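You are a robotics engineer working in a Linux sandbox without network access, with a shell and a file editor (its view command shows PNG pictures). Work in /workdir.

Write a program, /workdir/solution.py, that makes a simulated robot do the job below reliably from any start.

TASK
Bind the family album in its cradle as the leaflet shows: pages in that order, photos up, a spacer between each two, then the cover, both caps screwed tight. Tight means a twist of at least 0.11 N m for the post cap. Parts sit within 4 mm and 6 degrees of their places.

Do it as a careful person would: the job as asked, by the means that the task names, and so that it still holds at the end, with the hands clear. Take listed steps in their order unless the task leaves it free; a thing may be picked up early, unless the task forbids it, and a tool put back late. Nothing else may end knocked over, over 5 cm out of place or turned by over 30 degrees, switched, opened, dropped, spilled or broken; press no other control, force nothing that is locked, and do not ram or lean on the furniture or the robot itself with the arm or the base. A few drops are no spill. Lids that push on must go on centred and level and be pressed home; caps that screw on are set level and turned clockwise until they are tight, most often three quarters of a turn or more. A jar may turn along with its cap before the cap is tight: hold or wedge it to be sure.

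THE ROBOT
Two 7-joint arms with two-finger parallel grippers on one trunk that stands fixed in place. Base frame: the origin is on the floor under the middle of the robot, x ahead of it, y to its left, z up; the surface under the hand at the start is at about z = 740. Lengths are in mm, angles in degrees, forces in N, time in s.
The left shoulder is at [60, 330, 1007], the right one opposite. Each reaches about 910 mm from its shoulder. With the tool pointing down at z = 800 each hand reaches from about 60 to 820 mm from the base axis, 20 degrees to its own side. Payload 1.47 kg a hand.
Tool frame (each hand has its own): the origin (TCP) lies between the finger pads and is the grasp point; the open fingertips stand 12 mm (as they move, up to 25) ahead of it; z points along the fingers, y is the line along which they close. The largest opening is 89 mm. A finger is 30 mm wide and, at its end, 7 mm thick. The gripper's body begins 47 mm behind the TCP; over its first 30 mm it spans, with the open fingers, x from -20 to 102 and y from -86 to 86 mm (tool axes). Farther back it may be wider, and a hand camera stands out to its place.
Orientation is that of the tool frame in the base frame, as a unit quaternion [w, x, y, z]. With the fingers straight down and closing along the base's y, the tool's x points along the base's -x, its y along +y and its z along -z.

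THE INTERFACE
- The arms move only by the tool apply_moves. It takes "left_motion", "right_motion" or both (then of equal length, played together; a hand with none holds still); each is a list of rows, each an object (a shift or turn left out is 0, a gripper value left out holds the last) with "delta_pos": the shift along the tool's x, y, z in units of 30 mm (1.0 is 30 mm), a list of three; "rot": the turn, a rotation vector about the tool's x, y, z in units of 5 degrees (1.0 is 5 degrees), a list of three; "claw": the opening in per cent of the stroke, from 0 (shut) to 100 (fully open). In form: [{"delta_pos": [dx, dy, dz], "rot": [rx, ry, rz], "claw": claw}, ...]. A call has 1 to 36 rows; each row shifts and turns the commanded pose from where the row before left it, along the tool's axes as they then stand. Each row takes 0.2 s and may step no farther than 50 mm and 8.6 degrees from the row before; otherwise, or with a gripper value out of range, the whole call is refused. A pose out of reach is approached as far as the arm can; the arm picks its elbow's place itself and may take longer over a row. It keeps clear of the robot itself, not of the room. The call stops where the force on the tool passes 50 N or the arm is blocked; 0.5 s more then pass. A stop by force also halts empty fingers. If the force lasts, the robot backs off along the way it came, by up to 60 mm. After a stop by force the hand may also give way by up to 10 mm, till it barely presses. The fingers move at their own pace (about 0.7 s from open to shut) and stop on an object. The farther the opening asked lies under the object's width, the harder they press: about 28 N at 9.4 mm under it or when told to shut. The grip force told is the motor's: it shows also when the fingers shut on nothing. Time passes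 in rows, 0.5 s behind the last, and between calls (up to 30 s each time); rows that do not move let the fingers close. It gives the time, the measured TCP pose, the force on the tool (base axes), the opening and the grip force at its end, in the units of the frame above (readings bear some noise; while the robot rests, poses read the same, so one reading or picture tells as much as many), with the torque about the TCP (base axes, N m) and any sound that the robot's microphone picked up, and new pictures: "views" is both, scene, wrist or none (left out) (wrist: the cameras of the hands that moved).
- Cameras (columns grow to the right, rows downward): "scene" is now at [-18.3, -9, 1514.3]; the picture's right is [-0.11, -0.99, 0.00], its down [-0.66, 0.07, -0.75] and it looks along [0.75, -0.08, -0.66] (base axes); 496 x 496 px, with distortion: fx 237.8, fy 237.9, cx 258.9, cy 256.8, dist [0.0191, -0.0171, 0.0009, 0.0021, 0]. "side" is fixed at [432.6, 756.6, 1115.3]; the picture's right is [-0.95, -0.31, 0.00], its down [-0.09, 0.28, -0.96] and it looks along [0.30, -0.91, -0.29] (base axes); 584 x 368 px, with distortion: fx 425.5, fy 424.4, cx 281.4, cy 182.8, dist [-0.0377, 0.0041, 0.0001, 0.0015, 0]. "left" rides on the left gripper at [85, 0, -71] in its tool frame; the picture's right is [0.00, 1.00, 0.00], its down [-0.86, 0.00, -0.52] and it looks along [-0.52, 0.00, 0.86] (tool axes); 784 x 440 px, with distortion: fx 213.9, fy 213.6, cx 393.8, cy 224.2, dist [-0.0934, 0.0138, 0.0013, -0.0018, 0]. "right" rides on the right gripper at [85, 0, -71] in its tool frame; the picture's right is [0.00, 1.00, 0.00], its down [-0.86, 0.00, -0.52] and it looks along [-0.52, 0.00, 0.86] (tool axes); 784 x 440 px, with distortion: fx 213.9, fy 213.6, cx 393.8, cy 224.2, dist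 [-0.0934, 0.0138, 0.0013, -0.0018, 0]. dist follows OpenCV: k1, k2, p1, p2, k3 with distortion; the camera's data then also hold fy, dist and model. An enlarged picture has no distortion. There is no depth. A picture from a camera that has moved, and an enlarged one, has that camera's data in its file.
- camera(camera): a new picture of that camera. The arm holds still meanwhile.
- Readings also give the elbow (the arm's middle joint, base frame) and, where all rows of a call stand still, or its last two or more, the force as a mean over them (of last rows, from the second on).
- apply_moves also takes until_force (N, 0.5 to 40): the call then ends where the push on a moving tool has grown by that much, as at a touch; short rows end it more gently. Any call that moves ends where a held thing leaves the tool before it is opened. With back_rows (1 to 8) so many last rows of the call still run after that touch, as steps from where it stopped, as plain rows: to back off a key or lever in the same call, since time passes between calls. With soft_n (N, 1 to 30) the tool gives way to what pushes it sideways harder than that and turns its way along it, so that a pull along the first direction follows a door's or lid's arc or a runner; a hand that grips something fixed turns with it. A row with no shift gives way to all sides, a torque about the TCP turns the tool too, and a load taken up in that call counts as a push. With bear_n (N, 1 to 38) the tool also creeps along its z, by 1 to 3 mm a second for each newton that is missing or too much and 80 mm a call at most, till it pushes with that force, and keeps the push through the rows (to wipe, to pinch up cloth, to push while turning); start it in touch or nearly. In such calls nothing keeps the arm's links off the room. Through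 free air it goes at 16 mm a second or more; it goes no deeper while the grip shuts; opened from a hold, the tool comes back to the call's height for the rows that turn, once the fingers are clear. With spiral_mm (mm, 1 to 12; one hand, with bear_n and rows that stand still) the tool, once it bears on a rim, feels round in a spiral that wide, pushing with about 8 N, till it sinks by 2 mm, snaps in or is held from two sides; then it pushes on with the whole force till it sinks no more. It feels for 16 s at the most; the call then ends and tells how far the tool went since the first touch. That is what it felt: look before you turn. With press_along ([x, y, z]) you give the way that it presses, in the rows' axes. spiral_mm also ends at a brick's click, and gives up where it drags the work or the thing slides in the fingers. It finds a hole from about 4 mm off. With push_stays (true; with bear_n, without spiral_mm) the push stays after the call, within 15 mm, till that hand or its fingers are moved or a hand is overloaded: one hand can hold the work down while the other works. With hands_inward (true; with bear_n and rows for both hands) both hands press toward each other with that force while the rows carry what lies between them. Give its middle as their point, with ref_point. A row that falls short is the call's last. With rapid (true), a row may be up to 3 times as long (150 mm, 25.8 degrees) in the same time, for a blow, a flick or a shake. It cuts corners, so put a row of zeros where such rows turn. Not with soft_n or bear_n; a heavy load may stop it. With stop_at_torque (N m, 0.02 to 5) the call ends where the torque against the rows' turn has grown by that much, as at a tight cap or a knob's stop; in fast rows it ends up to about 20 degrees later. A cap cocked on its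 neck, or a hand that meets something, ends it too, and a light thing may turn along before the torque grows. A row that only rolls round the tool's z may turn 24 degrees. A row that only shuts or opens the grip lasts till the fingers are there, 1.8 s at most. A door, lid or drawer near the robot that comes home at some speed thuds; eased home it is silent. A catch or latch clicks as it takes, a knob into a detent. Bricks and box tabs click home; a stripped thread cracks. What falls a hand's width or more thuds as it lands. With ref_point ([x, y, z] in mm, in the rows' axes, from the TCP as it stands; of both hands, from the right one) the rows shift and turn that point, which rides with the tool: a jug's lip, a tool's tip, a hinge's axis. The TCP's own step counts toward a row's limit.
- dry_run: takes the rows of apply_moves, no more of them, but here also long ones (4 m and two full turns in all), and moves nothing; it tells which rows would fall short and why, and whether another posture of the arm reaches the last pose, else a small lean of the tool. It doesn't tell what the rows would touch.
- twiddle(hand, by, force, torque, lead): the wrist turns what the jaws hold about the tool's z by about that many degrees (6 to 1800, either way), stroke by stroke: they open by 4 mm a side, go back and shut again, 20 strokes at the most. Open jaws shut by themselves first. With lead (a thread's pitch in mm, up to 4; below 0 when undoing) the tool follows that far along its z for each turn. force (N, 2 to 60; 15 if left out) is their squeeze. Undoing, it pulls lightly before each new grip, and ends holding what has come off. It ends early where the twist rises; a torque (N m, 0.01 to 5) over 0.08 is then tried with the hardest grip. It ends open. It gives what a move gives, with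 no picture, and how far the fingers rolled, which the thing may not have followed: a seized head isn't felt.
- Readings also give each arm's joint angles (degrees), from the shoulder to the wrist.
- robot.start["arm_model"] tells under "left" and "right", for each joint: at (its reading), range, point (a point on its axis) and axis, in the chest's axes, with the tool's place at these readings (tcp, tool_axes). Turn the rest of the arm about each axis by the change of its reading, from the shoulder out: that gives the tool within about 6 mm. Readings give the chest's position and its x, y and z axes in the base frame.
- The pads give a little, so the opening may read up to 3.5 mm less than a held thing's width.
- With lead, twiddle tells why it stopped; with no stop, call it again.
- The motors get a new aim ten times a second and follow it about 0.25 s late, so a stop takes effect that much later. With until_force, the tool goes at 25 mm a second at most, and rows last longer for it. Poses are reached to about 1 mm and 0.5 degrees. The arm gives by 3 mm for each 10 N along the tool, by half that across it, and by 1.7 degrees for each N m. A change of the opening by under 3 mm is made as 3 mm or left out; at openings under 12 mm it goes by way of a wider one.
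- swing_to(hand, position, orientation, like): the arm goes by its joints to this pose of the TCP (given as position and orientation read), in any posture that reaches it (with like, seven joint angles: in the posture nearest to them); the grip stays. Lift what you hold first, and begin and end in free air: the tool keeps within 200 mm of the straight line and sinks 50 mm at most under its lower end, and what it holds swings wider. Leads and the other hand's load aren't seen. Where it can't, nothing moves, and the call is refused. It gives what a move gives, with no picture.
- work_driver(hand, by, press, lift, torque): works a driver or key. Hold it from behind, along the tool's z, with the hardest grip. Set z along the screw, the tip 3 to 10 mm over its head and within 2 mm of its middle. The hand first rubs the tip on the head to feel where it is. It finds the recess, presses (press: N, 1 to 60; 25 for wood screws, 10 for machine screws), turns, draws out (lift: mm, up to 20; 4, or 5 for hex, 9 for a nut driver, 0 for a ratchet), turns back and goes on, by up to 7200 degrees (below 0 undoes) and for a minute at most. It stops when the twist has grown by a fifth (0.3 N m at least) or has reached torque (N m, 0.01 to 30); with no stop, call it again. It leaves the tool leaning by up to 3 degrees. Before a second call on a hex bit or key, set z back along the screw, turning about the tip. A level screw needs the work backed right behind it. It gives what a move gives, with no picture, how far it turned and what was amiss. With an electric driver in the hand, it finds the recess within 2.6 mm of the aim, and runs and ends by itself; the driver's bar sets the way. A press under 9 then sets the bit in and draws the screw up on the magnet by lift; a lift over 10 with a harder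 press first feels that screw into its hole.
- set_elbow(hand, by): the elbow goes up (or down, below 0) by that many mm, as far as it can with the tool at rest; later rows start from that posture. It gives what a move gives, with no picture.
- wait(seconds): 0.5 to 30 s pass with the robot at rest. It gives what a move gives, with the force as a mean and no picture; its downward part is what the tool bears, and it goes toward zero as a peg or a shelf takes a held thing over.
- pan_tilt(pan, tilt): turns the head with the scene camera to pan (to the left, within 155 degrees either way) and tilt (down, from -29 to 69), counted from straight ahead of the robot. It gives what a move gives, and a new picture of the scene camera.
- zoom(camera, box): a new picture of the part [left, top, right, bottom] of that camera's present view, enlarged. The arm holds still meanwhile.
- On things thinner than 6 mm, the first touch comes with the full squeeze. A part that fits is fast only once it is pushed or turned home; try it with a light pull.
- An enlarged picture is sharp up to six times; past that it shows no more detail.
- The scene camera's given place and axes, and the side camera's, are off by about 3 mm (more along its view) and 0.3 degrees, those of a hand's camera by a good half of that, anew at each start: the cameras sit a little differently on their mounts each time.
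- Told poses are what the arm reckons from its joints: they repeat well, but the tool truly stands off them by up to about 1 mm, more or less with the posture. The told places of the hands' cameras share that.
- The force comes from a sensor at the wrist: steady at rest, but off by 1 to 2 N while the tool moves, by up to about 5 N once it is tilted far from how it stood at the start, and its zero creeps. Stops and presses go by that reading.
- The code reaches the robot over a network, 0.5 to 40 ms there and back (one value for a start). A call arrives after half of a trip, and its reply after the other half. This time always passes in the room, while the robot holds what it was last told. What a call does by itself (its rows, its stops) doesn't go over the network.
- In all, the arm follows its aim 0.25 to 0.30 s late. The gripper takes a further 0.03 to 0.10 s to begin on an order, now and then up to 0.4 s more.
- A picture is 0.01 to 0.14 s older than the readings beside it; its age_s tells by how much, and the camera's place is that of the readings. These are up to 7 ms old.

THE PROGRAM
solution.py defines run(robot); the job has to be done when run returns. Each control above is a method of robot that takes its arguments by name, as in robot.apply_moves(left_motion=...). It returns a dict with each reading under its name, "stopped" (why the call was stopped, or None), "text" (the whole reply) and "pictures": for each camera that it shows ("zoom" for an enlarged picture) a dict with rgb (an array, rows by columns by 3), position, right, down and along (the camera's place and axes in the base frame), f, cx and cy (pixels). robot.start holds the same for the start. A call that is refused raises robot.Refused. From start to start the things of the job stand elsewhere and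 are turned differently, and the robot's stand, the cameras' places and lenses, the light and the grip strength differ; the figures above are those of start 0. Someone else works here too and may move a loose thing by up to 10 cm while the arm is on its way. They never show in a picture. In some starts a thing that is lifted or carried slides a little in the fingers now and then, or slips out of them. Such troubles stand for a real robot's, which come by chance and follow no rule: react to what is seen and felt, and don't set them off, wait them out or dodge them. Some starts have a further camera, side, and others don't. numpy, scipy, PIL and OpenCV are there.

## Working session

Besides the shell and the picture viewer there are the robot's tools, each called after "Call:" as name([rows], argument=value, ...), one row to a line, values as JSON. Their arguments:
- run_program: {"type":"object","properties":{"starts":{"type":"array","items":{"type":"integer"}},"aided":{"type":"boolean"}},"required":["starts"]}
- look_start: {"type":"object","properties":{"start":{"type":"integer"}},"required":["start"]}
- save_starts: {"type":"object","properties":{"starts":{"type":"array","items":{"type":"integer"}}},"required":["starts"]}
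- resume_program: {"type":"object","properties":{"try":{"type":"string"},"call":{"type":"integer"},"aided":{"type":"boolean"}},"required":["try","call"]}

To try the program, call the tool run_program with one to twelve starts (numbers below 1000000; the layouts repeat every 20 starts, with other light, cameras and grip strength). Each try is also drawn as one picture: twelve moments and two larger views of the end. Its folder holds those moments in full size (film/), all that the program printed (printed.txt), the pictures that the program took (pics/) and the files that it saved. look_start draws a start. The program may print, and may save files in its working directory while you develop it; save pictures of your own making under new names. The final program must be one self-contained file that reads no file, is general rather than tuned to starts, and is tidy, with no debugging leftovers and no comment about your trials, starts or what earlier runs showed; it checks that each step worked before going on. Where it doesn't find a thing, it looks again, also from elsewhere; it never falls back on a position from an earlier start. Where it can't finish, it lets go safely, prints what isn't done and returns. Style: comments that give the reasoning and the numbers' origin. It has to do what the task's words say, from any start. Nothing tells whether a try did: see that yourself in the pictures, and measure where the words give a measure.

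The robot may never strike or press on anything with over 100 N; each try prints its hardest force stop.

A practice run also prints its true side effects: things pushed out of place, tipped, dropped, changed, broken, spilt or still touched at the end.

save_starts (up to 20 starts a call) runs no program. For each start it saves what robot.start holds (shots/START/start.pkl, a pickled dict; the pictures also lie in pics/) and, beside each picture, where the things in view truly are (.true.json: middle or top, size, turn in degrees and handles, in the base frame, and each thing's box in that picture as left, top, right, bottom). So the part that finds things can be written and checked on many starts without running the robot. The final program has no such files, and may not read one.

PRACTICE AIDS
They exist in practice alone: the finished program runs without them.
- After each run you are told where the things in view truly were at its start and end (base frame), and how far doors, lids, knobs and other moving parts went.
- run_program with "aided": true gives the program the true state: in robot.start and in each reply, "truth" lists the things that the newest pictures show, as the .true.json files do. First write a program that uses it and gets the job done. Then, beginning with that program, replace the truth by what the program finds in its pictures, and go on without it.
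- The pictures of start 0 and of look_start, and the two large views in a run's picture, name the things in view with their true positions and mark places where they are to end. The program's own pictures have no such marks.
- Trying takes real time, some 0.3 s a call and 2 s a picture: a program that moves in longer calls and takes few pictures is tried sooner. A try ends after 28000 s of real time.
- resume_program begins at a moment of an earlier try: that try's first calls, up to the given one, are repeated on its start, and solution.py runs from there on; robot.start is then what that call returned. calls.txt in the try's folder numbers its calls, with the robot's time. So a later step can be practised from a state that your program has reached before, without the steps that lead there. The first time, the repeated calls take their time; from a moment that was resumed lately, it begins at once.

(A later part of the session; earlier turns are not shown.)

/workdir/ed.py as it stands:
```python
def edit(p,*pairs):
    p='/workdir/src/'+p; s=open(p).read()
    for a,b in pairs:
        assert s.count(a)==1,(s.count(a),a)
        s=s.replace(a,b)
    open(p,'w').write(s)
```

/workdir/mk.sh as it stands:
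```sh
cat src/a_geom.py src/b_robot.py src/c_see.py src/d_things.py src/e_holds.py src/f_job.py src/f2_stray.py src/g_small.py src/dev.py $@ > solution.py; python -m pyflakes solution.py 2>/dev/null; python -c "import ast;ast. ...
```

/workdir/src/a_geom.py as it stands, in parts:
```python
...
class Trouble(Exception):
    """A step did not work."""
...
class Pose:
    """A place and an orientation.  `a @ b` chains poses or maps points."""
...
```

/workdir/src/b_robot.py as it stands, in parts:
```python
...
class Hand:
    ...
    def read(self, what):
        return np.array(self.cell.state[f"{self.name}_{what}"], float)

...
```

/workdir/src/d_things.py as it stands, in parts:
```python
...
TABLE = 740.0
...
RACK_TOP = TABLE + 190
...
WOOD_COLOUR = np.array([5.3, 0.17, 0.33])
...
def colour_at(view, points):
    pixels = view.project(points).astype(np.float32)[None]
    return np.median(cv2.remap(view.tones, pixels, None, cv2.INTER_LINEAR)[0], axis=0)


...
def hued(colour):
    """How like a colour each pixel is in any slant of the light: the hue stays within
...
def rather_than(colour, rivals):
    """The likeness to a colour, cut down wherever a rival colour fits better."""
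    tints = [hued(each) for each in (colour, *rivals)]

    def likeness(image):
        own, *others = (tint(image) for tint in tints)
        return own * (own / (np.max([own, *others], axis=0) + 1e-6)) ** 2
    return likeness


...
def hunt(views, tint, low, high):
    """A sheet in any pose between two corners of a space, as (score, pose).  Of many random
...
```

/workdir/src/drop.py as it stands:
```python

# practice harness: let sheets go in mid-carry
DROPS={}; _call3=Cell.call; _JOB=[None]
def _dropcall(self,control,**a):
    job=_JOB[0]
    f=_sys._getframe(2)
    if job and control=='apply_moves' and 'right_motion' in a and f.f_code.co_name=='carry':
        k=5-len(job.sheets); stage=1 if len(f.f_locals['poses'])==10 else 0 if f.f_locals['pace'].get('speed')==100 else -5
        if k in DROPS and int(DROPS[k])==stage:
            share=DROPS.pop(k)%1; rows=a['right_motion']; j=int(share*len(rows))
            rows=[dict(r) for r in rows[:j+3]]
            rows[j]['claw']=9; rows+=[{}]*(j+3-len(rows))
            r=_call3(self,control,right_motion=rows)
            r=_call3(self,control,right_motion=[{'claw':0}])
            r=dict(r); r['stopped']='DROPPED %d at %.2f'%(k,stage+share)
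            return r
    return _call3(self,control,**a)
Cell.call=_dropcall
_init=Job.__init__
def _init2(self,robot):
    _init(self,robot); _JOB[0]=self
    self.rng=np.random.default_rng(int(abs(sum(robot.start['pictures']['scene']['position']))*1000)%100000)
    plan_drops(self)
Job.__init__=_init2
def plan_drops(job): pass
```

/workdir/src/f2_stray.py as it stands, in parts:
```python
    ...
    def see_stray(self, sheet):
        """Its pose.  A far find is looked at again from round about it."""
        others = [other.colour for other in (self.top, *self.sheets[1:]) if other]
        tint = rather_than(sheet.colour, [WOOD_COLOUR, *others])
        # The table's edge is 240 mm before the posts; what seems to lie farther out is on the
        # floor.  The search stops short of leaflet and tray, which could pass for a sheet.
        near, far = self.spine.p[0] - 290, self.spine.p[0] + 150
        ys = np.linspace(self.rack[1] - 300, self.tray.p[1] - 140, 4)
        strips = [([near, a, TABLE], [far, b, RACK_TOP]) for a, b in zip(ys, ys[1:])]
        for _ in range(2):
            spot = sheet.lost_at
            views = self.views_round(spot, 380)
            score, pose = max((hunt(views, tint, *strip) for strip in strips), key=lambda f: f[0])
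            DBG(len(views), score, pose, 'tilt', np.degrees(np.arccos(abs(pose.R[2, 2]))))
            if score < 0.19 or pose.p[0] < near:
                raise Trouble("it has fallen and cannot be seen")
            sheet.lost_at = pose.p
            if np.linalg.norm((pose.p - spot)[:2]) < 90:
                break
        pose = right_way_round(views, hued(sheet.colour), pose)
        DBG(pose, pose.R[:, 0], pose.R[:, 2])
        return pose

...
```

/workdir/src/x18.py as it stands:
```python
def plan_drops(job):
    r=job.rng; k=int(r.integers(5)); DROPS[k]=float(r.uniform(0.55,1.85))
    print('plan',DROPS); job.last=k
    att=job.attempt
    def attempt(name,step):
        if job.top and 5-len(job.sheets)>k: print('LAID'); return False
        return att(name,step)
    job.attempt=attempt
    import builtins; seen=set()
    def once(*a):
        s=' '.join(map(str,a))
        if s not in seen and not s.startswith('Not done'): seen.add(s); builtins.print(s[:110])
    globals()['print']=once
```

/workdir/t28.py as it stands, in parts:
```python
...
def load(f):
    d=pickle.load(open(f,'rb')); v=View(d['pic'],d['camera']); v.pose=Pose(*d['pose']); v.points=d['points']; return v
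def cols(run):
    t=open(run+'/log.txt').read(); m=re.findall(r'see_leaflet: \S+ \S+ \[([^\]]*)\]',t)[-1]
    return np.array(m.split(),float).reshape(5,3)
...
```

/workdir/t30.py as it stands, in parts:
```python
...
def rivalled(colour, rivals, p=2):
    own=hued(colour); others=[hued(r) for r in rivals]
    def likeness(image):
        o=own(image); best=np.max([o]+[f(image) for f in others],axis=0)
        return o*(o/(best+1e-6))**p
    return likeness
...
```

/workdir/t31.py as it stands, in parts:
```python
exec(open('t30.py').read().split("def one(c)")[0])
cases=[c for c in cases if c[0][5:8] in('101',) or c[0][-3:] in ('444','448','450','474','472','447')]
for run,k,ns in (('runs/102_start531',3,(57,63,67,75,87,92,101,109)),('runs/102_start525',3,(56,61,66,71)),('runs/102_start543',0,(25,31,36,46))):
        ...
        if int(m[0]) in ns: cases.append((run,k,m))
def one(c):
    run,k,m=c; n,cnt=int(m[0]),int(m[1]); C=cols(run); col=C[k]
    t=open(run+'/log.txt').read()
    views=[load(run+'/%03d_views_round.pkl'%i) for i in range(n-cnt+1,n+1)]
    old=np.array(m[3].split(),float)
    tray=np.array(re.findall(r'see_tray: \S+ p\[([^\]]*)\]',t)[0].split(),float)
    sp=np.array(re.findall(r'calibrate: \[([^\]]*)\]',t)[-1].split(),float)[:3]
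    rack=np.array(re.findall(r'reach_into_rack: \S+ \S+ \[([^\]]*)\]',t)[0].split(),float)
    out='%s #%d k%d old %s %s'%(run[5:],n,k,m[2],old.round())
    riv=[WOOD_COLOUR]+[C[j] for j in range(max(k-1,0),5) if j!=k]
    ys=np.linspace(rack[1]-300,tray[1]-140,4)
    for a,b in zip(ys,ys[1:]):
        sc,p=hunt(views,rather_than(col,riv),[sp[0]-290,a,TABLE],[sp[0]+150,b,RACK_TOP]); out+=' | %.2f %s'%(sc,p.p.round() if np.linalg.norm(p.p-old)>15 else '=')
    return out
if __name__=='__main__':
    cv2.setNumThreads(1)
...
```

```bash
cd /workdir; cat > t35.py <<'EOF'
exec(open('t28.py').read().split("if __name__")[0])
for run,n,k in (('runs/102_start525',56,3),('runs/102_start531',63,3),('runs/101_start531',66,3),('runs/093_start447',55,3),('runs/093_start442',55,3),('runs/093_start443',56,3)):
    t=open(run+'/log.txt').read(); C=cols(run)
    m=re.search(r'#%d see_stray: (\d+) \S+ p\[([^\]]*)\] r\[([^\]]*)\]'%n,t); cnt=int(m[1])
    views=[load(run+'/%03d_views_round.pkl'%i) for i in range(n-cnt+1,n+1)]
    pose=Pose(np.array(m[2].split(),float),Rotation.from_rotvec(np.array(m[3].split(),float),degrees=True).as_matrix())
    if run.endswith('525'): pose=hunt(views,hued(C[k]),[350,-480,740],[550,-300,850])[1]
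    mt=re.findall(r'see_tray: \S+ p\[([^\]]*)\] r\[([^\]]*)\]',t)[0]; tray=Pose(np.array(mt[0].split(),float),Rotation.from_rotvec(np.array(mt[1].split(),float),degrees=True).as_matrix())
    print(run,'leaflet',C[k])
    for v in views:
        a=colour_at(v,pose@[[x,y,0] for x in (-84,84) for y in range(-56,57,8)]); w=colour_at(v,tray@[[x,y,-10] for x in range(-80,81,20) for y in range(-80,81,20)])
        print('   %-6s page'%v.camera,a,'wood',w,' own',hued(C[k])(np.array([a,w])),'rival',hued(WOOD_COLOUR)(np.array([a,w])))
EOF
python t35.py
```

```text
runs/102_start525 leaflet [5.07 0.24 0.62]
   scene  page [5.36 0.12 0.46] wood [5.29 0.26 0.35]  own [0.85 0.66] rival [0.83 0.93]
   right  page [5.06 0.22 0.47] wood [5.13 0.11 0.09]  own [0.99 0.26] rival [0.83 0.52]
   right  page [5.25 0.18 0.49] wood [5.23 0.27 0.38]  own [0.98 0.76] rival [0.87 0.91]
   right  page [5.41 0.07 0.42] wood [5.25 0.27 0.4 ]  own [0.58 0.8 ] rival [0.64 0.9 ]
   right  page [5.39 0.03 0.45] wood [5.26 0.27 0.42]  own [0.39 0.83] rival [0.36 0.88]
   right  page [5.32 0.13 0.49] wood [5.13 0.29 0.42]  own [0.91 0.82] rival [0.78 0.8 ]
runs/102_start531 leaflet [5.22 0.21 0.63]
   scene  page [5.21 0.04 0.42] wood [5.34 0.19 0.35]  own [0.68 0.84] rival [0.48 1.  ]
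   left   page [5.33 0.07 0.29] wood [5.09 0.35 0.42]  own [0.73 0.44] rival [0.9  0.51]
   left   page [5.31 0.18 0.48] wood [5.2  0.33 0.38]  own [0.99 0.41] rival [0.88 0.64]
   left   page [5.38 0.09 0.45] wood [5.31 0.25 0.34]  own [0.9 0.6] rival [0.72 0.94]
   left   page [5.32 0.17 0.46] wood [5.19 0.33 0.4 ]  own [0.99 0.46] rival [0.92 0.64]
   left   page [5.37 0.12 0.45] wood [5.2  0.34 0.43]  own [0.96 0.52] rival [0.86 0.6 ]
runs/101_start531 leaflet [5.22 0.21 0.63]
   scene  page [5.   0.21 0.59] wood [5.17 0.15 0.33]  own [0.99 0.87] rival [0.44 1.  ]
   right  page [5.2  0.09 0.45] wood [5.24 0.16 0.34]  own [0.92 0.88] rival [0.73 1.  ]
   right  page [5.16 0.09 0.44] wood [5.2  0.16 0.35]  own [0.92 0.9 ] rival [0.74 1.  ]
   right  page [5.04 0.1  0.46] wood [5.13 0.17 0.35]  own [0.92 0.89] rival [0.68 0.99]
   right  page [4.96 0.12 0.52] wood [5.1  0.16 0.32]  own [0.92 0.83] rival [0.51 0.99]
runs/093_start447 leaflet [4.93 0.17 0.63]
   scene  page [4.75 0.04 0.4 ] wood [0. 0. 0.]  own [0.76 0.  ] rival [0.29 0.  ]
   right  page [5.27 0.02 0.45] wood [5.35 0.17 0.37]  own [0.55 0.64] rival [0.31 1.  ]
   right  page [5.39 0.02 0.45] wood [5.32 0.21 0.39]  own [0.47 0.61] rival [0.32 0.99]
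   right  page [5.28 0.11 0.5 ] wood [5.13 0.23 0.4 ]  own [0.9  0.72] rival [0.69 0.95]
   right  page [5.28 0.12 0.5 ] wood [5.11 0.23 0.41]  own [0.91 0.73] rival [0.71 0.93]
runs/093_start442 leaflet [5.16 0.17 0.6 ]
   scene  page [5.31 0.13 0.52] wood [0. 0. 0.]  own [0.99 0.  ] rival [0.68 0.  ]
   right  page [5.26 0.11 0.52] wood [0. 0. 0.]  own [0.99 0.  ] rival [0.61 0.  ]
   right  page [5.19 0.11 0.51] wood [5.13 0.21 0.38]  own [0.99 0.81] rival [0.62 0.97]
   right  page [5.13 0.14 0.54] wood [5.06 0.24 0.4 ]  own [1.   0.76] rival [0.62 0.9 ]
   right  page [5.17 0.15 0.52] wood [5.09 0.24 0.38]  own [1.   0.72] rival [0.71 0.94]
runs/093_start443 leaflet [5.   0.12 0.53]
   scene  page [5.08 0.16 0.45] wood [0. 0. 0.]  own [0.99 0.  ] rival [0.86 0.  ]
   right  page [5.02 0.14 0.48] wood [0. 0. 0.]  own [1. 0.] rival [0.75 0.  ]
   right  page [5.03 0.14 0.48] wood [5.07 0.2  0.29]  own [1.   0.49] rival [0.76 0.96]
   right  page [4.95 0.14 0.46] wood [5.02 0.21 0.29]  own [1.   0.49] rival [0.74 0.94]
   right  page [5.02 0.14 0.47] wood [5.08 0.19 0.25]  own [1.   0.43] rival [0.75 0.95]
```

```bash
cd /workdir; cat > t36.py <<'EOF'
exec(open('t31.py').read().split("def one(c):\n    run")[0].replace('''cases=[c for c in cases if c[0][5:8] in('101',) or c[0][-3:] in ('444','448','450','474','472','447')]''','''cases=[c for c in cases if c[0][-3:] in ('444','447','525','534','448')]'''))
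cases=[c for c in cases if not (c[0].endswith('543') and c[2][0]!='36') and c[2][0] not in('87','109','71')]
def one(c):
    run,k,m=c; n,cnt=int(m[0]),int(m[1]); C=cols(run); col=C[k]
    t=open(run+'/log.txt').read()
    views=[load(run+'/%03d_views_round.pkl'%i) for i in range(n-cnt+1,n+1)]
    old=np.array(m[3].split(),float)
    tray=np.array(re.findall(r'see_tray: \S+ p\[([^\]]*)\]',t)[0].split(),float)
    sp=np.array(re.findall(r'calibrate: \[([^\]]*)\]',t)[-1].split(),float)[:3]
    rack=np.array(re.findall(r'reach_into_rack: \S+ \S+ \[([^\]]*)\]',t)[0].split(),float)
    out='%s #%d k%d old %s %s'%(run[5:],n,k,m[2],old.round())
    riv=[WOOD_COLOUR]+[C[j] for j in range(max(k-1,0),5) if j!=k]
    ys=np.linspace(rack[1]-300,tray[1]-140,4)
    for a,b in list(zip(ys,ys[1:]))[1:]:
        sc,p=hunt(views,rivalled(col,riv,8),[sp[0]-290,a,TABLE],[sp[0]+150,b,RACK_TOP]); out+=' | %.2f %s'%(sc,p.p.round() if np.linalg.norm(p.p-old)>15 else '=')
    return out
if __name__=='__main__':
    cv2.setNumThreads(1)
    with mp.Pool(2) as P:
        for o in P.imap(one,cases): print(o,flush=True)
EOF
time python t36.py
```

```text
093_start444 #54 k3 old 0.10 [646. 284. 765.] | 0.06 [ 357. -142.  838.] | 0.09 [803. -49. 919.]
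093_start447 #55 k3 old 0.27 [635. -77. 781.] | 0.31 = | 0.16 [670.  77. 750.]
093_start448 #32 k1 old 0.24 [ 601. -377.  829.] | 0.27 = | 0.03 [810. -33. 930.]
101_start525 #56 k3 old 0.26 [564. 136. 762.] | 0.24 [ 502. -392.  785.] | 0.11 [ 594. -100.  753.]
101_start534 #31 k1 old 0.30 [714. -64. 771.] | 0.32 = | 0.32 =
102_start531 #57 k3 old 0.20 [519. 328. 763.] | 0.07 [ 485. -136.  781.] | 0.08 [474. 156. 800.]
102_start531 #63 k3 old 0.42 [637. -49. 805.] | 0.41 = | 0.41 =
102_start531 #67 k3 old 0.19 [517. 329. 762.] | 0.16 [629. -49. 780.] | 0.16 [631. -49. 778.]
102_start531 #75 k3 old 0.23 [516. 330. 764.] | 0.27 [628. -42. 782.] | 0.27 [629. -42. 781.]
102_start531 #92 k3 old 0.20 [517. 342. 763.] | 0.16 [399. -50. 767.] | 0.10 [451. 129. 827.]
102_start531 #101 k3 old 0.19 [399. -50. 768.] | 0.16 = | 0.10 [445. 128. 833.]
102_start525 #56 k3 old 0.20 [563. 132. 761.] | 0.23 [ 455. -402.  765.] | 0.12 [595. -98. 751.]
102_start525 #61 k3 old 0.26 [623. 163. 751.] | 0.18 [ 598. -351.  761.] | 0.19 [621. -35. 752.]
102_start525 #66 k3 old 0.20 [617. -39. 747.] | 0.24 [ 459. -375.  782.] | 0.17 =
102_start543 #36 k0 old 0.22 [594. 380. 757.] | 0.14 [ 396. -149.  843.] | 0.16 [558. 119. 793.]
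real	1m36.428s
user	3m0.881s
sys	0m3.104s
```

```bash
cd /workdir; cat > /tmp/e.py <<'EOF'
from ed import edit
edit('d_things.py',
('''    """The likeness to a colour, cut down wherever a rival colour fits better."""''',
'''    """The likeness to a colour, cut down steeply wherever a rival colour fits better."""'''),
('''+ 1e-6)) ** 2
''','''+ 1e-6)) ** 8
'''))
edit('f2_stray.py',
('''            if score < 0.19 or pose.p[0] < near:
                raise Trouble("it has fallen and cannot be seen")
            sheet.lost_at = pose.p
            if np.linalg.norm((pose.p - spot)[:2]) < 90:
                break
''','''            sheet.lost_at = pose.p
            if np.linalg.norm((pose.p - spot)[:2]) < 90:
                break
        if score < 0.2 or pose.p[0] < near:   # a sheet in plain view scores 0.4 or more
            raise Trouble("it has fallen and cannot be seen")
'''))
EOF
python /tmp/e.py; sed -n 22,48p src/f2_stray.py; sh mk.sh src/drop.py src/x18.py
```

```text
                    hand.grip(STROKE)
                    views.append(self.cell.look(hand.name, space, margin))
        self.park(hand)
        return views

    def see_stray(self, sheet):
        """Its pose.  A far find is looked at again from round about it."""
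        others = [other.colour for other in (self.top, *self.sheets[1:]) if other]
        tint = rather_than(sheet.colour, [WOOD_COLOUR, *others])
        # The table's edge is 240 mm before the posts; what seems to lie farther out is on the
        # floor.  The search stops short of leaflet and tray, which could pass for a sheet.
        near, far = self.spine.p[0] - 290, self.spine.p[0] + 150
        ys = np.linspace(self.rack[1] - 300, self.tray.p[1] - 140, 4)
        strips = [([near, a, TABLE], [far, b, RACK_TOP]) for a, b in zip(ys, ys[1:])]
        for _ in range(2):
            spot = sheet.lost_at
            views = self.views_round(spot, 380)
            score, pose = max((hunt(views, tint, *strip) for strip in strips), key=lambda f: f[0])
            DBG(len(views), score, pose, 'tilt', np.degrees(np.arccos(abs(pose.R[2, 2]))))
            sheet.lost_at = pose.p
            if np.linalg.norm((pose.p - spot)[:2]) < 90:
                break
        if score < 0.2 or pose.p[0] < near:   # a sheet in plain view scores 0.4 or more
            raise Trouble("it has fallen and cannot be seen")
        pose = right_way_round(views, hued(sheet.colour), pose)
        DBG(pose, pose.R[:, 0], pose.R[:, 2])
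        return pose
```

Call:
run_program(starts=[525,531,543,547,548,549,550,551,552,553])

```text
start 525: the program ran to its end; ended at 965 s after 480 calls; force stops 0; side effects: none; picture: runs/103_start525/film.png
truly, at the start (base frame, mm): album page middle [546.0, -373.0, 840.0], turned 1.0 degrees; spacer strip middle [602.0, 232.0, 756.0], turned -93.0 degrees; album page middle [630.0, -371.0, 840.0], turned 1.0 degrees; spacer strip middle [599.0, 177.0, 756.0], turned -93.0 degrees; album page middle [504.0, -374.0, 840.0], turned 1.0 degrees; spacer strip middle [597.0, 123.0, 756.0], turned -93.0 degrees; album page middle [589.0, -372.0, 840.0], turned 1.0 degrees; album cover middle [665.0, -370.0, 840.0], turned -179.0 degrees; post cap middle [498.0, 205.0, 750.0], turned 91.0 degrees; post cap middle [505.0, 135.0, 750.0], turned -169.0 degrees; page rack middle [582.0, -372.0, 758.0], turned -89.0 degrees; album back middle [610.0, -80.0, 800.0], turned -90.0 degrees; binding cradle middle [610.0, -80.0, 765.0], turned -90.0 degrees
truly, at the end (base frame, mm): album page middle [610.0, -89.0, 790.0], turned -89.0 degrees; spacer strip middle [610.0, -11.0, 796.0], turned -89.0 degrees; album page middle [610.0, -90.0, 795.0], turned -89.0 degrees; spacer strip middle [609.0, -12.0, 801.0], turned -89.0 degrees; album page middle [610.0, -90.0, 800.0], turned -89.0 degrees; spacer strip middle [610.0, -10.0, 791.0], turned -89.0 degrees; album page middle [610.0, -90.0, 803.0], turned -89.0 degrees; album cover middle [665.0, -370.0, 840.0], turned -176.0 degrees; post cap middle [498.0, 205.0, 750.0], turned 91.0 degrees; post cap middle [505.0, 135.0, 750.0], turned -169.0 degrees; page rack middle [582.0,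 -372.0, 758.0], turned -89.0 degrees
plan {3: 1.320213906854665}
page 4: the right hand did not get to [ 496.  -59. 1131.]: DROPPED 3 at 1.32
page 4: it has fallen and cannot be seen
page 4: it is not where it was seen
LAID

start 531: the program ran to its end; ended at 955 s after 481 calls; force stops 0; side effects: none; picture: runs/103_start531/film.png
truly, at the start (base frame, mm): album page middle [483.0, -146.0, 840.0], turned -1.0 degrees; spacer strip middle [557.0, 434.0, 756.0], turned -93.0 degrees; album page middle [567.0, -147.0, 840.0], turned -1.0 degrees; spacer strip middle [554.0, 379.0, 756.0], turned -93.0 degrees; album page middle [441.0, -145.0, 840.0], turned -1.0 degrees; spacer strip middle [551.0, 325.0, 756.0], turned -93.0 degrees; album page middle [526.0, -146.0, 840.0], turned -1.0 degrees; album cover middle [602.0, -148.0, 840.0], turned 178.0 degrees; post cap middle [451.0, 433.0, 750.0], turned -115.0 degrees; post cap middle [462.0, 349.0, 750.0], turned 87.0 degrees; album back middle [560.0, 120.0, 800.0], turned -90.0 degrees; binding cradle middle [560.0, 120.0, 765.0], turned -90.0 degrees; binding tray middle [532.0, 381.0, 747.0], turned -93.0 degrees; page rack middle [519.0, -146.0, 758.0], turned -91.0 degrees
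truly, at the end (base frame, mm): album page middle [559.0, 116.0, 790.0], turned -90.0 degrees; spacer strip middle [559.0, 194.0, 796.0], turned -90.0 degrees; album page middle [559.0, 116.0, 795.0], turned -90.0 degrees; spacer strip middle [560.0, 195.0, 801.0], turned -90.0 degrees; album page middle [559.0, 117.0, 800.0], turned -90.0 degrees; spacer strip middle [560.0, 195.0, 791.0], turned -90.0 degrees; album page middle [559.0, 115.0, 803.0], turned -90.0 degrees; album cover middle [602.0, -151.0, 840.0], turned 180.0 degrees; post cap middle [451.0, 433.0, 750.0], turned -115.0 degrees; post cap middle [462.0, 349.0, 750.0], turned 87.0 degrees; binding tray middle [532.0, 381.0, 747.0], turned -93.0 degrees
plan {3: 1.7912988068671178}
page 4: the right hand did not get to [ 491.  -59. 1131.]: DROPPED 3 at 1.79
LAID

start 543: the program ran to its end; ended at 969 s after 518 calls; force stops 0; side effects: none; picture: runs/103_start543/film.png
truly, at the start (base frame, mm): album page middle [493.0, -164.0, 840.0], turned -10.0 degrees; spacer strip middle [572.0, 435.0, 756.0], turned -90.0 degrees; album page middle [576.0, -178.0, 840.0], turned -10.0 degrees; spacer strip middle [572.0, 380.0, 756.0], turned -90.0 degrees; album page middle [452.0, -156.0, 840.0], turned -10.0 degrees; spacer strip middle [572.0, 325.0, 756.0], turned -90.0 degrees; album page middle [536.0, -171.0, 840.0], turned -10.0 degrees; album cover middle [611.0, -184.0, 840.0], turned 169.0 degrees; post cap middle [482.0, 415.0, 750.0], turned 90.0 degrees; post cap middle [482.0, 345.0, 750.0], turned 90.0 degrees; page rack middle [529.0, -170.0, 758.0], turned -100.0 degrees; album back middle [560.0, 120.0, 800.0], turned -90.0 degrees; binding cradle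 middle [560.0, 120.0, 765.0], turned -90.0 degrees
truly, at the end (base frame, mm): album page middle [560.0, 112.0, 791.0], turned -89.0 degrees; spacer strip middle [560.0, 190.0, 802.0], turned -89.0 degrees; album page middle [560.0, 112.0, 796.0], turned -89.0 degrees; spacer strip middle [559.0, 191.0, 792.0], turned -88.0 degrees; album page middle [560.0, 112.0, 801.0], turned -89.0 degrees; spacer strip middle [559.0, 191.0, 797.0], turned -89.0 degrees; album page middle [560.0, 113.0, 804.0], turned -89.0 degrees; album cover middle [560.0, 112.0, 807.0], turned -89.0 degrees; post cap middle [482.0, 415.0, 750.0], turned 90.0 degrees; post cap middle [482.0, 345.0, 750.0], turned 90.0 degrees; binding tray middle [550.0, 380.0, 747.0], turned -90.0 degrees
plan {4: 1.2411911463812761}
page 2: the right hand did not get to [ 574. -202.  978.]: stopped in row 5 (right hand): the held thing left 
page 2: the left hand did not get to [ 509.   37. 1010.]: stopped in row 5 (left hand): the held thing left th
the cover: the right hand did not get to [ 490.  -59. 1131.]: DROPPED 4 at 1.24
LAID

start 547: the program ran to its end; ended at 188 s after 109 calls; force stops 0; side effects: none; picture: runs/103_start547/film.png
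truly, at the start (base frame, mm): album page middle [605.0, -192.0, 840.0], turned 7.0 degrees; spacer strip middle [678.0, 436.0, 756.0], turned -101.0 degrees; album page middle [689.0, -183.0, 840.0], turned 7.0 degrees; spacer strip middle [668.0, 382.0, 756.0], turned -101.0 degrees; album page middle [563.0, -197.0, 840.0], turned 7.0 degrees; spacer strip middle [658.0, 328.0, 756.0], turned -101.0 degrees; album page middle [648.0, -187.0, 840.0], turned 7.0 degrees; album cover middle [724.0, -178.0, 840.0], turned -174.0 degrees; post cap middle [587.0, 441.0, 750.0], turned 64.0 degrees; post cap middle [564.0, 379.0, 750.0], turned -120.0 degrees; album back middle [660.0, 120.0, 800.0], turned -90.0 degrees; binding cradle middle [660.0, 120.0, 765.0], turned -90.0 degrees; page rack middle [641.0, -188.0, 758.0], turned -83.0 degrees; binding tray middle [646.0, 386.0, 747.0], turned -101.0 degrees
truly, at the end (base frame, mm): album page middle [660.0, 114.0, 791.0], turned -89.0 degrees; spacer strip middle [678.0, 436.0, 756.0], turned -101.0 degrees; album page middle [689.0, -183.0, 840.0], turned 7.0 degrees; spacer strip middle [668.0, 382.0, 756.0], turned -101.0 degrees; album page middle [549.0, -199.0, 840.0], turned -173.0 degrees; spacer strip middle [658.0, 328.0, 756.0], turned -101.0 degrees; album page middle [648.0, -187.0, 840.0], turned 7.0 degrees; album cover middle [724.0, -178.0, 840.0], turned 13.0 degrees; post cap middle [587.0, 441.0, 750.0], turned 64.0 degrees; post cap middle [564.0, 379.0, 750.0], turned -120.0 degrees
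plan {0: 0.6034056517750552}
page 1: the right hand did not get to [ 605. -218. 1147.]: DROPPED 0 at 0.60
LAID

start 548: the program ran to its end; ended at 436 s after 197 calls; force stops 0; side effects: none; picture: runs/103_start548/film.png
truly, at the start (base frame, mm): album page middle [579.0, -292.0, 840.0], turned 25.0 degrees; spacer strip middle [710.0, 329.0, 756.0], turned -99.0 degrees; album page middle [656.0, -257.0, 840.0], turned 25.0 degrees; spacer strip middle [701.0, 274.0, 756.0], turned -99.0 degrees; album page middle [541.0, -310.0, 840.0], turned 25.0 degrees; spacer strip middle [693.0, 220.0, 756.0], turned -99.0 degrees; album page middle [619.0, -274.0, 840.0], turned 25.0 degrees; album cover middle [688.0, -243.0, 840.0], turned -156.0 degrees; post cap middle [618.0, 323.0, 750.0], turned 81.0 degrees; post cap middle [607.0, 254.0, 750.0], turned 81.0 degrees; page rack middle [612.0, -277.0, 758.0], turned -65.0 degrees; album back middle [660.0, 20.0, 800.0], turned -90.0 degrees; binding cradle middle [660.0, 20.0, 765.0], turned -90.0 degrees
truly, at the end (base frame, mm): album page middle [660.0, 11.0, 791.0], turned -89.0 degrees; spacer strip middle [710.0, 329.0, 756.0], turned -99.0 degrees; album page middle [656.0, -257.0, 840.0], turned 25.0 degrees; spacer strip middle [701.0, 274.0, 756.0], turned -99.0 degrees; album page middle [541.0, -310.0, 840.0], turned 25.0 degrees; spacer strip middle [693.0, 220.0, 756.0], turned -99.0 degrees; album page middle [619.0, -274.0, 840.0], turned 25.0 degrees; album cover middle [688.0, -243.0, 840.0], turned 28.0 degrees; post cap middle [618.0, 323.0, 750.0], turned 81.0 degrees; post cap middle [607.0, 254.0, 750.0], turned 81.0 degrees
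plan {0: 1.3890835663402858}
page 1: the right hand did not get to [ 500.  -59. 1131.]: DROPPED 0 at 1.39
LAID

start 549: the program ran to its end; ended at 808 s after 404 calls; force stops 0; side effects: none; picture: runs/103_start549/film.png
truly, at the start (base frame, mm): album page middle [445.0, -256.0, 840.0], turned -4.0 degrees; spacer strip middle [560.0, 331.0, 756.0], turned -101.0 degrees; album page middle [529.0, -263.0, 840.0], turned -4.0 degrees; spacer strip middle [549.0, 277.0, 756.0], turned -101.0 degrees; album page middle [403.0, -253.0, 840.0], turned -4.0 degrees; spacer strip middle [539.0, 223.0, 756.0], turned -101.0 degrees; album page middle [489.0, -260.0, 840.0], turned -4.0 degrees; album cover middle [565.0, -266.0, 840.0], turned 175.0 degrees; post cap middle [467.0, 328.0, 750.0], turned 79.0 degrees; post cap middle [455.0, 259.0, 750.0], turned 79.0 degrees; album back middle [510.0, 20.0, 800.0], turned -90.0 degrees; page rack middle [481.0, -259.0, 758.0], turned -94.0 degrees; binding cradle middle [510.0, 20.0, 765.0], turned -90.0 degrees; binding tray middle [528.0, 281.0, 747.0], turned -101.0 degrees
truly, at the end (base frame, mm): album page middle [511.0, 14.0, 790.0], turned -89.0 degrees; spacer strip middle [510.0, 91.0, 796.0], turned -89.0 degrees; album page middle [512.0, 14.0, 795.0], turned -88.0 degrees; spacer strip middle [510.0, 92.0, 791.0], turned -89.0 degrees; album page middle [510.0, 13.0, 800.0], turned -89.0 degrees; spacer strip middle [539.0, 223.0, 756.0], turned -101.0 degrees; album page middle [489.0, -260.0, 840.0], turned -4.0 degrees; album cover middle [565.0, -266.0, 840.0], turned -4.0 degrees; post cap middle [467.0, 328.0, 750.0], turned 79.0 degrees; post cap middle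 [455.0, 259.0, 750.0], turned 79.0 degrees; page rack middle [481.0, -259.0, 758.0], turned -94.0 degrees
plan {2: 1.1881024478481965}
page 3: the right hand did not get to [ 489.  -59. 1131.]: DROPPED 2 at 1.19
page 3: the right hand did not get to [249. -48. 753.]: 6 mm and 0 degrees short
LAID

start 550: the program ran to its end; ended at 595 s after 343 calls; force stops 0; side effects: album page yellow on the floor; picture: runs/103_start550/film.png
truly, at the start (base frame, mm): album page middle [488.0, -243.0, 840.0], turned 17.0 degrees; spacer strip middle [544.0, 378.0, 756.0], turned -94.0 degrees; album page middle [568.0, -219.0, 840.0], turned 17.0 degrees; spacer strip middle [540.0, 323.0, 756.0], turned -94.0 degrees; album page middle [447.0, -255.0, 840.0], turned 17.0 degrees; spacer strip middle [537.0, 268.0, 756.0], turned -94.0 degrees; album page middle [529.0, -231.0, 840.0], turned 17.0 degrees; album cover middle [602.0, -209.0, 840.0], turned -164.0 degrees; post cap middle [453.0, 364.0, 750.0], turned 86.0 degrees; post cap middle [448.0, 294.0, 750.0], turned 86.0 degrees; album back middle [560.0, 70.0, 800.0], turned -90.0 degrees; binding cradle middle [560.0, 70.0, 765.0], turned -90.0 degrees; page rack middle [522.0, -233.0, 758.0], turned -73.0 degrees; binding tray middle [518.0, 325.0, 747.0], turned -94.0 degrees
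truly, at the end (base frame, mm): album page middle [560.0, 62.0, 791.0], turned -89.0 degrees; spacer strip middle [560.0, 141.0, 802.0], turned -89.0 degrees; album page middle [560.0, 62.0, 796.0], turned -89.0 degrees; spacer strip middle [560.0, 140.0, 792.0], turned -89.0 degrees; album page middle [560.0, 62.0, 801.0], turned -89.0 degrees; spacer strip middle [560.0, 140.0, 797.0], turned -89.0 degrees; album page middle [218.0, -283.0, 1.0], turned -25.0 degrees; album cover middle [602.0, -209.0, 840.0], turned 17.0 degrees; post cap middle [453.0, 364.0, 750.0], turned 86.0 degrees; post cap middle [448.0, 294.0, 750.0], turned 86.0 degrees; binding tray middle [518.0, 325.0, 747.0], turned -94.0 degrees
plan {3: 1.6319456890449129}
page 4: the right hand did not get to [ 490.  -59. 1131.]: DROPPED 3 at 1.63
page 4: it has fallen and cannot be seen

start 551: the program ran to its end; ended at 6745 s after 2546 calls; force stops 0; side effects: none; picture: runs/103_start551/film.png
truly, at the start (base frame, mm): album page middle [483.0, -146.0, 840.0], turned -1.0 degrees; spacer strip middle [557.0, 434.0, 756.0], turned -93.0 degrees; album page middle [567.0, -147.0, 840.0], turned -1.0 degrees; spacer strip middle [554.0, 379.0, 756.0], turned -93.0 degrees; album page middle [441.0, -145.0, 840.0], turned -1.0 degrees; spacer strip middle [551.0, 325.0, 756.0], turned -93.0 degrees; album page middle [526.0, -146.0, 840.0], turned -1.0 degrees; album cover middle [602.0, -148.0, 840.0], turned 178.0 degrees; post cap middle [451.0, 433.0, 750.0], turned -115.0 degrees; post cap middle [462.0, 349.0, 750.0], turned 87.0 degrees; album back middle [560.0, 120.0, 800.0], turned -90.0 degrees; binding cradle middle [560.0, 120.0, 765.0], turned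 -90.0 degrees; binding tray middle [532.0, 381.0, 747.0], turned -93.0 degrees
truly, at the end (base frame, mm): album page middle [530.0, 160.0, 791.0], turned -90.0 degrees; spacer strip middle [557.0, 434.0, 756.0], turned -93.0 degrees; album page middle [531.0, 160.0, 796.0], turned -90.0 degrees; spacer strip middle [532.0, 239.0, 792.0], turned -90.0 degrees; album page middle [566.0, -26.0, 749.0], turned 17.0 degrees; spacer strip middle [532.0, 238.0, 797.0], turned -90.0 degrees; album page middle [504.0, -175.0, 840.0], turned 7.0 degrees; album cover middle [593.0, -183.0, 840.0], turned 6.0 degrees; post cap middle [451.0, 433.0, 750.0], turned -115.0 degrees; post cap middle [462.0, 349.0, 750.0], turned 87.0 degrees; binding tray middle [532.0, 381.0, 747.0], turned -93.0 degrees
plan {2: 1.68069740925885}
page 3: the right hand did not get to [ 491.  -59. 1131.]: DROPPED 2 at 1.68
page 3: it is not where it was seen
page 3: it cannot be brought to the table's edge

start 552: the program ran to its end; ended at 712 s after 404 calls; force stops 0; side effects: none; picture: runs/103_start552/film.png
truly, at the start (base frame, mm): album page middle [510.0, -208.0, 840.0], turned -20.0 degrees; spacer strip middle [571.0, 371.0, 756.0], turned -106.0 degrees; album page middle [589.0, -237.0, 840.0], turned -20.0 degrees; spacer strip middle [556.0, 318.0, 756.0], turned -106.0 degrees; album page middle [471.0, -193.0, 840.0], turned -20.0 degrees; spacer strip middle [541.0, 265.0, 756.0], turned -106.0 degrees; album page middle [551.0, -223.0, 840.0], turned -20.0 degrees; album cover middle [622.0, -249.0, 840.0], turned 159.0 degrees; post cap middle [461.0, 358.0, 750.0], turned 148.0 degrees; post cap middle [460.0, 308.0, 750.0], turned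 74.0 degrees; album back middle [560.0, 70.0, 800.0], turned -90.0 degrees; binding cradle middle [560.0, 70.0, 765.0], turned -90.0 degrees; binding tray middle [535.0, 324.0, 747.0], turned -106.0 degrees
truly, at the end (base frame, mm): album page middle [560.0, 59.0, 790.0], turned -89.0 degrees; spacer strip middle [560.0, 138.0, 796.0], turned -89.0 degrees; album page middle [560.0, 60.0, 795.0], turned -89.0 degrees; spacer strip middle [560.0, 137.0, 801.0], turned -89.0 degrees; album page middle [560.0, 59.0, 800.0], turned -89.0 degrees; spacer strip middle [560.0, 138.0, 791.0], turned -89.0 degrees; album page middle [560.0, 59.0, 803.0], turned -89.0 degrees; album cover middle [560.0, 59.0, 806.0], turned -89.0 degrees; post cap middle [461.0, 358.0, 750.0], turned 148.0 degrees; post cap middle [460.0, 308.0, 750.0], turned 74.0 degrees; binding tray middle [535.0, 324.0, 747.0], turned -106.0 degrees
plan {4: 0.630259291140086}
the cover: the right hand did not get to [ 616. -274. 1147.]: DROPPED 4 at 0.63
LAID

start 553: the program ran to its end; ended at 553 s after 256 calls; force stops 0; side effects: album page pink on the floor; picture: runs/103_start553/film.png
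truly, at the start (base frame, mm): album page middle [627.0, -202.0, 840.0], turned 3.0 degrees; spacer strip middle [784.0, 367.0, 756.0], turned -114.0 degrees; album page middle [711.0, -198.0, 840.0], turned 3.0 degrees; spacer strip middle [762.0, 316.0, 756.0], turned -114.0 degrees; album page middle [585.0, -204.0, 840.0], turned 3.0 degrees; spacer strip middle [740.0, 266.0, 756.0], turned -114.0 degrees; album page middle [670.0, -200.0, 840.0], turned 3.0 degrees; album cover middle [746.0, -196.0, 840.0], turned -178.0 degrees; post cap middle [693.0, 385.0, 750.0], turned 66.0 degrees; post cap middle [665.0, 321.0, 750.0], turned 66.0 degrees; album back middle [710.0, 70.0, 800.0], turned -90.0 degrees; binding cradle middle [710.0, 70.0, 765.0], turned -90.0 degrees; page rack middle [663.0, -200.0, 758.0], turned -87.0 degrees
truly, at the end (base frame, mm): album page middle [287.0, -223.0, 2.0], turned 162.0 degrees; spacer strip middle [784.0, 367.0, 756.0], turned -114.0 degrees; album page middle [711.0, -198.0, 840.0], turned 3.0 degrees; spacer strip middle [762.0, 316.0, 756.0], turned -114.0 degrees; album page middle [585.0, -204.0, 840.0], turned 3.0 degrees; spacer strip middle [740.0, 266.0, 756.0], turned -114.0 degrees; album page middle [670.0, -200.0, 840.0], turned 3.0 degrees; album cover middle [746.0, -196.0, 840.0], turned 7.0 degrees; post cap middle [693.0, 385.0, 750.0], turned 66.0 degrees; post cap middle [665.0, 321.0, 750.0], turned 66.0 degrees
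plan {0: 1.2787815075931297}
page 1: the right hand did not get to [ 500.  -59. 1132.]: DROPPED 0 at 1.28
page 1: it has fallen and cannot be seen
```

```bash
cd /workdir; ls runs | tail -3; grep -E "^   #" runs/103_start551/log.txt | grep -E "see_stray: p|TROUBLE|slide|feel_edge" | cut -c1-150 | head -40; for d in runs/103_* runs/101_* runs/095_* runs/094_*; do echo -n "${d#runs/}:$(grep -c ' slide: ' $d/log.txt)$(grep -q LAID $d/printed.txt && echo L) "; done
```

```text
103_start551
103_start552
103_start553
   #39 attempt: TROUBLE page 3 the right hand did not get to [ 491.  -59. 1131.]: DROPPED 2 at 1.68
   #48 see_stray: p[616.95 -35.39 807.53] r[-54.  -22.5  28.8] [0.82 0.57 0.1 ] [-0.53  0.66  0.53]
   #48 feel_edge: 323.90 235.99
   #48 attempt: TROUBLE page 3 it is not where it was seen
   #57 see_stray: p[606.29 -36.05 783.98] r[-37.7  -1.7   1.8] [1.   0.04 0.02] [-0.04  0.61  0.79]
   #57 slide: p[368.1   2.1 764.7] r[126.6 127.    0.7] [5.1 0.8 8.2]
   #67 see_stray: p[609.42 -47.11 763.78] r[-18.2  -1.4   2.7] [1.   0.05 0.02] [-0.03  0.31  0.95]
   #67 slide: p[632.   53.7 778.4] r[127.1 127.5   0.2] [ 1.1 -0.5  4. ]
   #72 see_stray: p[609.88 -45.63 764.9 ] r[-16.2  -0.6   1.9] [1.   0.03 0.01] [-0.02  0.28  0.96]
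   #72 slide: p[363.2 -47.8 764.4] r[127.2 127.4   0. ] [ 2.8 -0.9  5.5]
   #82 see_stray: p[583.52 -31.6  763.37] r[-13.6  -0.8  19.9] [ 0.94  0.34 -0.03] [-0.05  0.23  0.97]
   #82 slide: p[341.   -1.9 764.4] r[127.2 127.    0.7] [ 5.2 -1.2  9. ]
   #92 see_stray: p[583.62 -30.47 763.47] r[-15.6  -2.5  19.3] [ 0.94  0.33 -0.  ] [-0.09  0.26  0.96]
   #92 slide: p[342.4  65.5 764.6] r[127.1 126.4   0.5] [ 5.3 -0.2  9.2]
   #102 see_stray: p[584.38 -30.62 762.33] r[-12.2   0.9  18.2] [ 0.95  0.31 -0.05] [-0.02  0.21  0.98]
   #102 slide: p[342.7 -48.6 764.1] r[127.  127.    1.1] [ 5.6 -0.3  9.6]
   #112 see_stray: p[574.11 -29.92 762.83] r[-16.4  -4.1  21.9] [0.93 0.38 0.01] [-0.12  0.26  0.96]
   #112 slide: p[347.   -0.3 764.6] r[127.2 126.9   0.2] [4.9 1.  8.1]
   #122 see_stray: p[574.09 -29.96 762.88] r[-16.7  -4.1  21.8] [0.93 0.38 0.01] [-0.12  0.27  0.96]
   #122 slide: p[349.6  68.3 764.4] r[126.7 126.7   0.7] [ 6.   0.2 11.2]
   #132 see_stray: p[574.92 -30.09 761.98] r[-11.5   0.4  20.1] [ 0.94  0.34 -0.04] [-0.03  0.2   0.98]
   #132 slide: p[341.7 -48.  764.4] r[127.1 127.3   1.1] [5.2 0.6 9.5]
   #142 see_stray: p[572.67 -28.07 762.44] r[-16.4  -4.4  21.9] [0.93 0.38 0.02] [-0.13  0.26  0.96]
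   #142 slide: p[350.9  -2.1 764.2] r[127.  127.2   0.7] [ 5.5 -0.3  8.9]
   #142 attempt: TROUBLE page 3 it cannot be brought to the table's edge
   #152 see_stray: p[572.89 -27.8  762.23] r[-16.4  -4.3  21.8] [0.93 0.38 0.02] [-0.13  0.26  0.96]
   #152 slide: p[350.7  -1.8 764.3] r[127.1 126.9   0.7] [4.7 0.3 8.5]
   #162 see_stray: p[572.95 -27.32 761.66] r[-16.4  -4.1  21.5] [0.93 0.37 0.02] [-0.12  0.26  0.96]
   #162 slide: p[351.6  64.3 764.7] r[126.9 126.9   0.4] [ 5.7 -0.8  9. ]
   #172 see_stray: p[572.33 -27.64 761.98] r[-16.   -4.1  21.2] [0.93 0.37 0.02] [-0.12  0.26  0.96]
   #172 slide: p[350.7 -50.8 764.1] r[127.  127.    0.7] [ 4.6 -0.2  8.6]
   #182 see_stray: p[572.21 -27.65 762.28] r[-16.   -3.9  21.3] [0.93 0.37 0.02] [-0.12  0.26  0.96]
   #182 slide: p[350.3  -2.2 764.5] r[127.2 127.2   0.7] [4.9 0.5 9.1]
   #192 see_stray: p[572.36 -27.25 761.93] r[-16.1  -3.9  21.1] [0.93 0.36 0.02] [-0.12  0.26  0.96]
   #192 slide: p[351.4  64.7 764.4] r[126.9 126.7   0.5] [ 5.2 -1.5  9.2]
   #202 see_stray: p[572.35 -27.31 761.95] r[-15.9  -3.9  21.3] [0.93 0.37 0.01] [-0.12  0.25  0.96]
   #202 slide: p[352.6 -50.5 764.5] r[126.8 127.1   1.4] [ 6.  1. 11.]
   #212 see_stray: p[572.28 -27.28 762.1 ] r[-16.1  -3.6  21. ] [0.93 0.36 0.01] [-0.11  0.26  0.96]
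   #212 slide: p[350.7  -2.5 764.2] r[127.  127.    1.1] [4.8 0.2 8.1]
   #222 see_stray: p[572.1  -27.02 761.63] r[-15.9  -3.8  20.9] [0.93 0.36 0.01] [-0.11  0.26  0.96]
103_start525:6L 103_start531:8L 103_start543:4L 103_start547:0L 103_start548:3L 103_start549:6L 103_start550:0 103_start551:60 103_start552:3L 103_start553:0 101_start521:0 101_start522:0 101_start523:0L 101_start525:8 101_start529:8L 101_start530:7L 101_start531:5 101_start532:2L 101_start534:4 101_start535:2L 101_start536:0L 095_start462:0L 095_start463:2L 095_start464:2L 095_start471:2L 094_start462:0 094_start463:2 094_start464:0 094_start467:2L 094_start469:10L 094_start470:7L 094_start471:2 094_start472:0 094_start474:0 094_start478:0 
```

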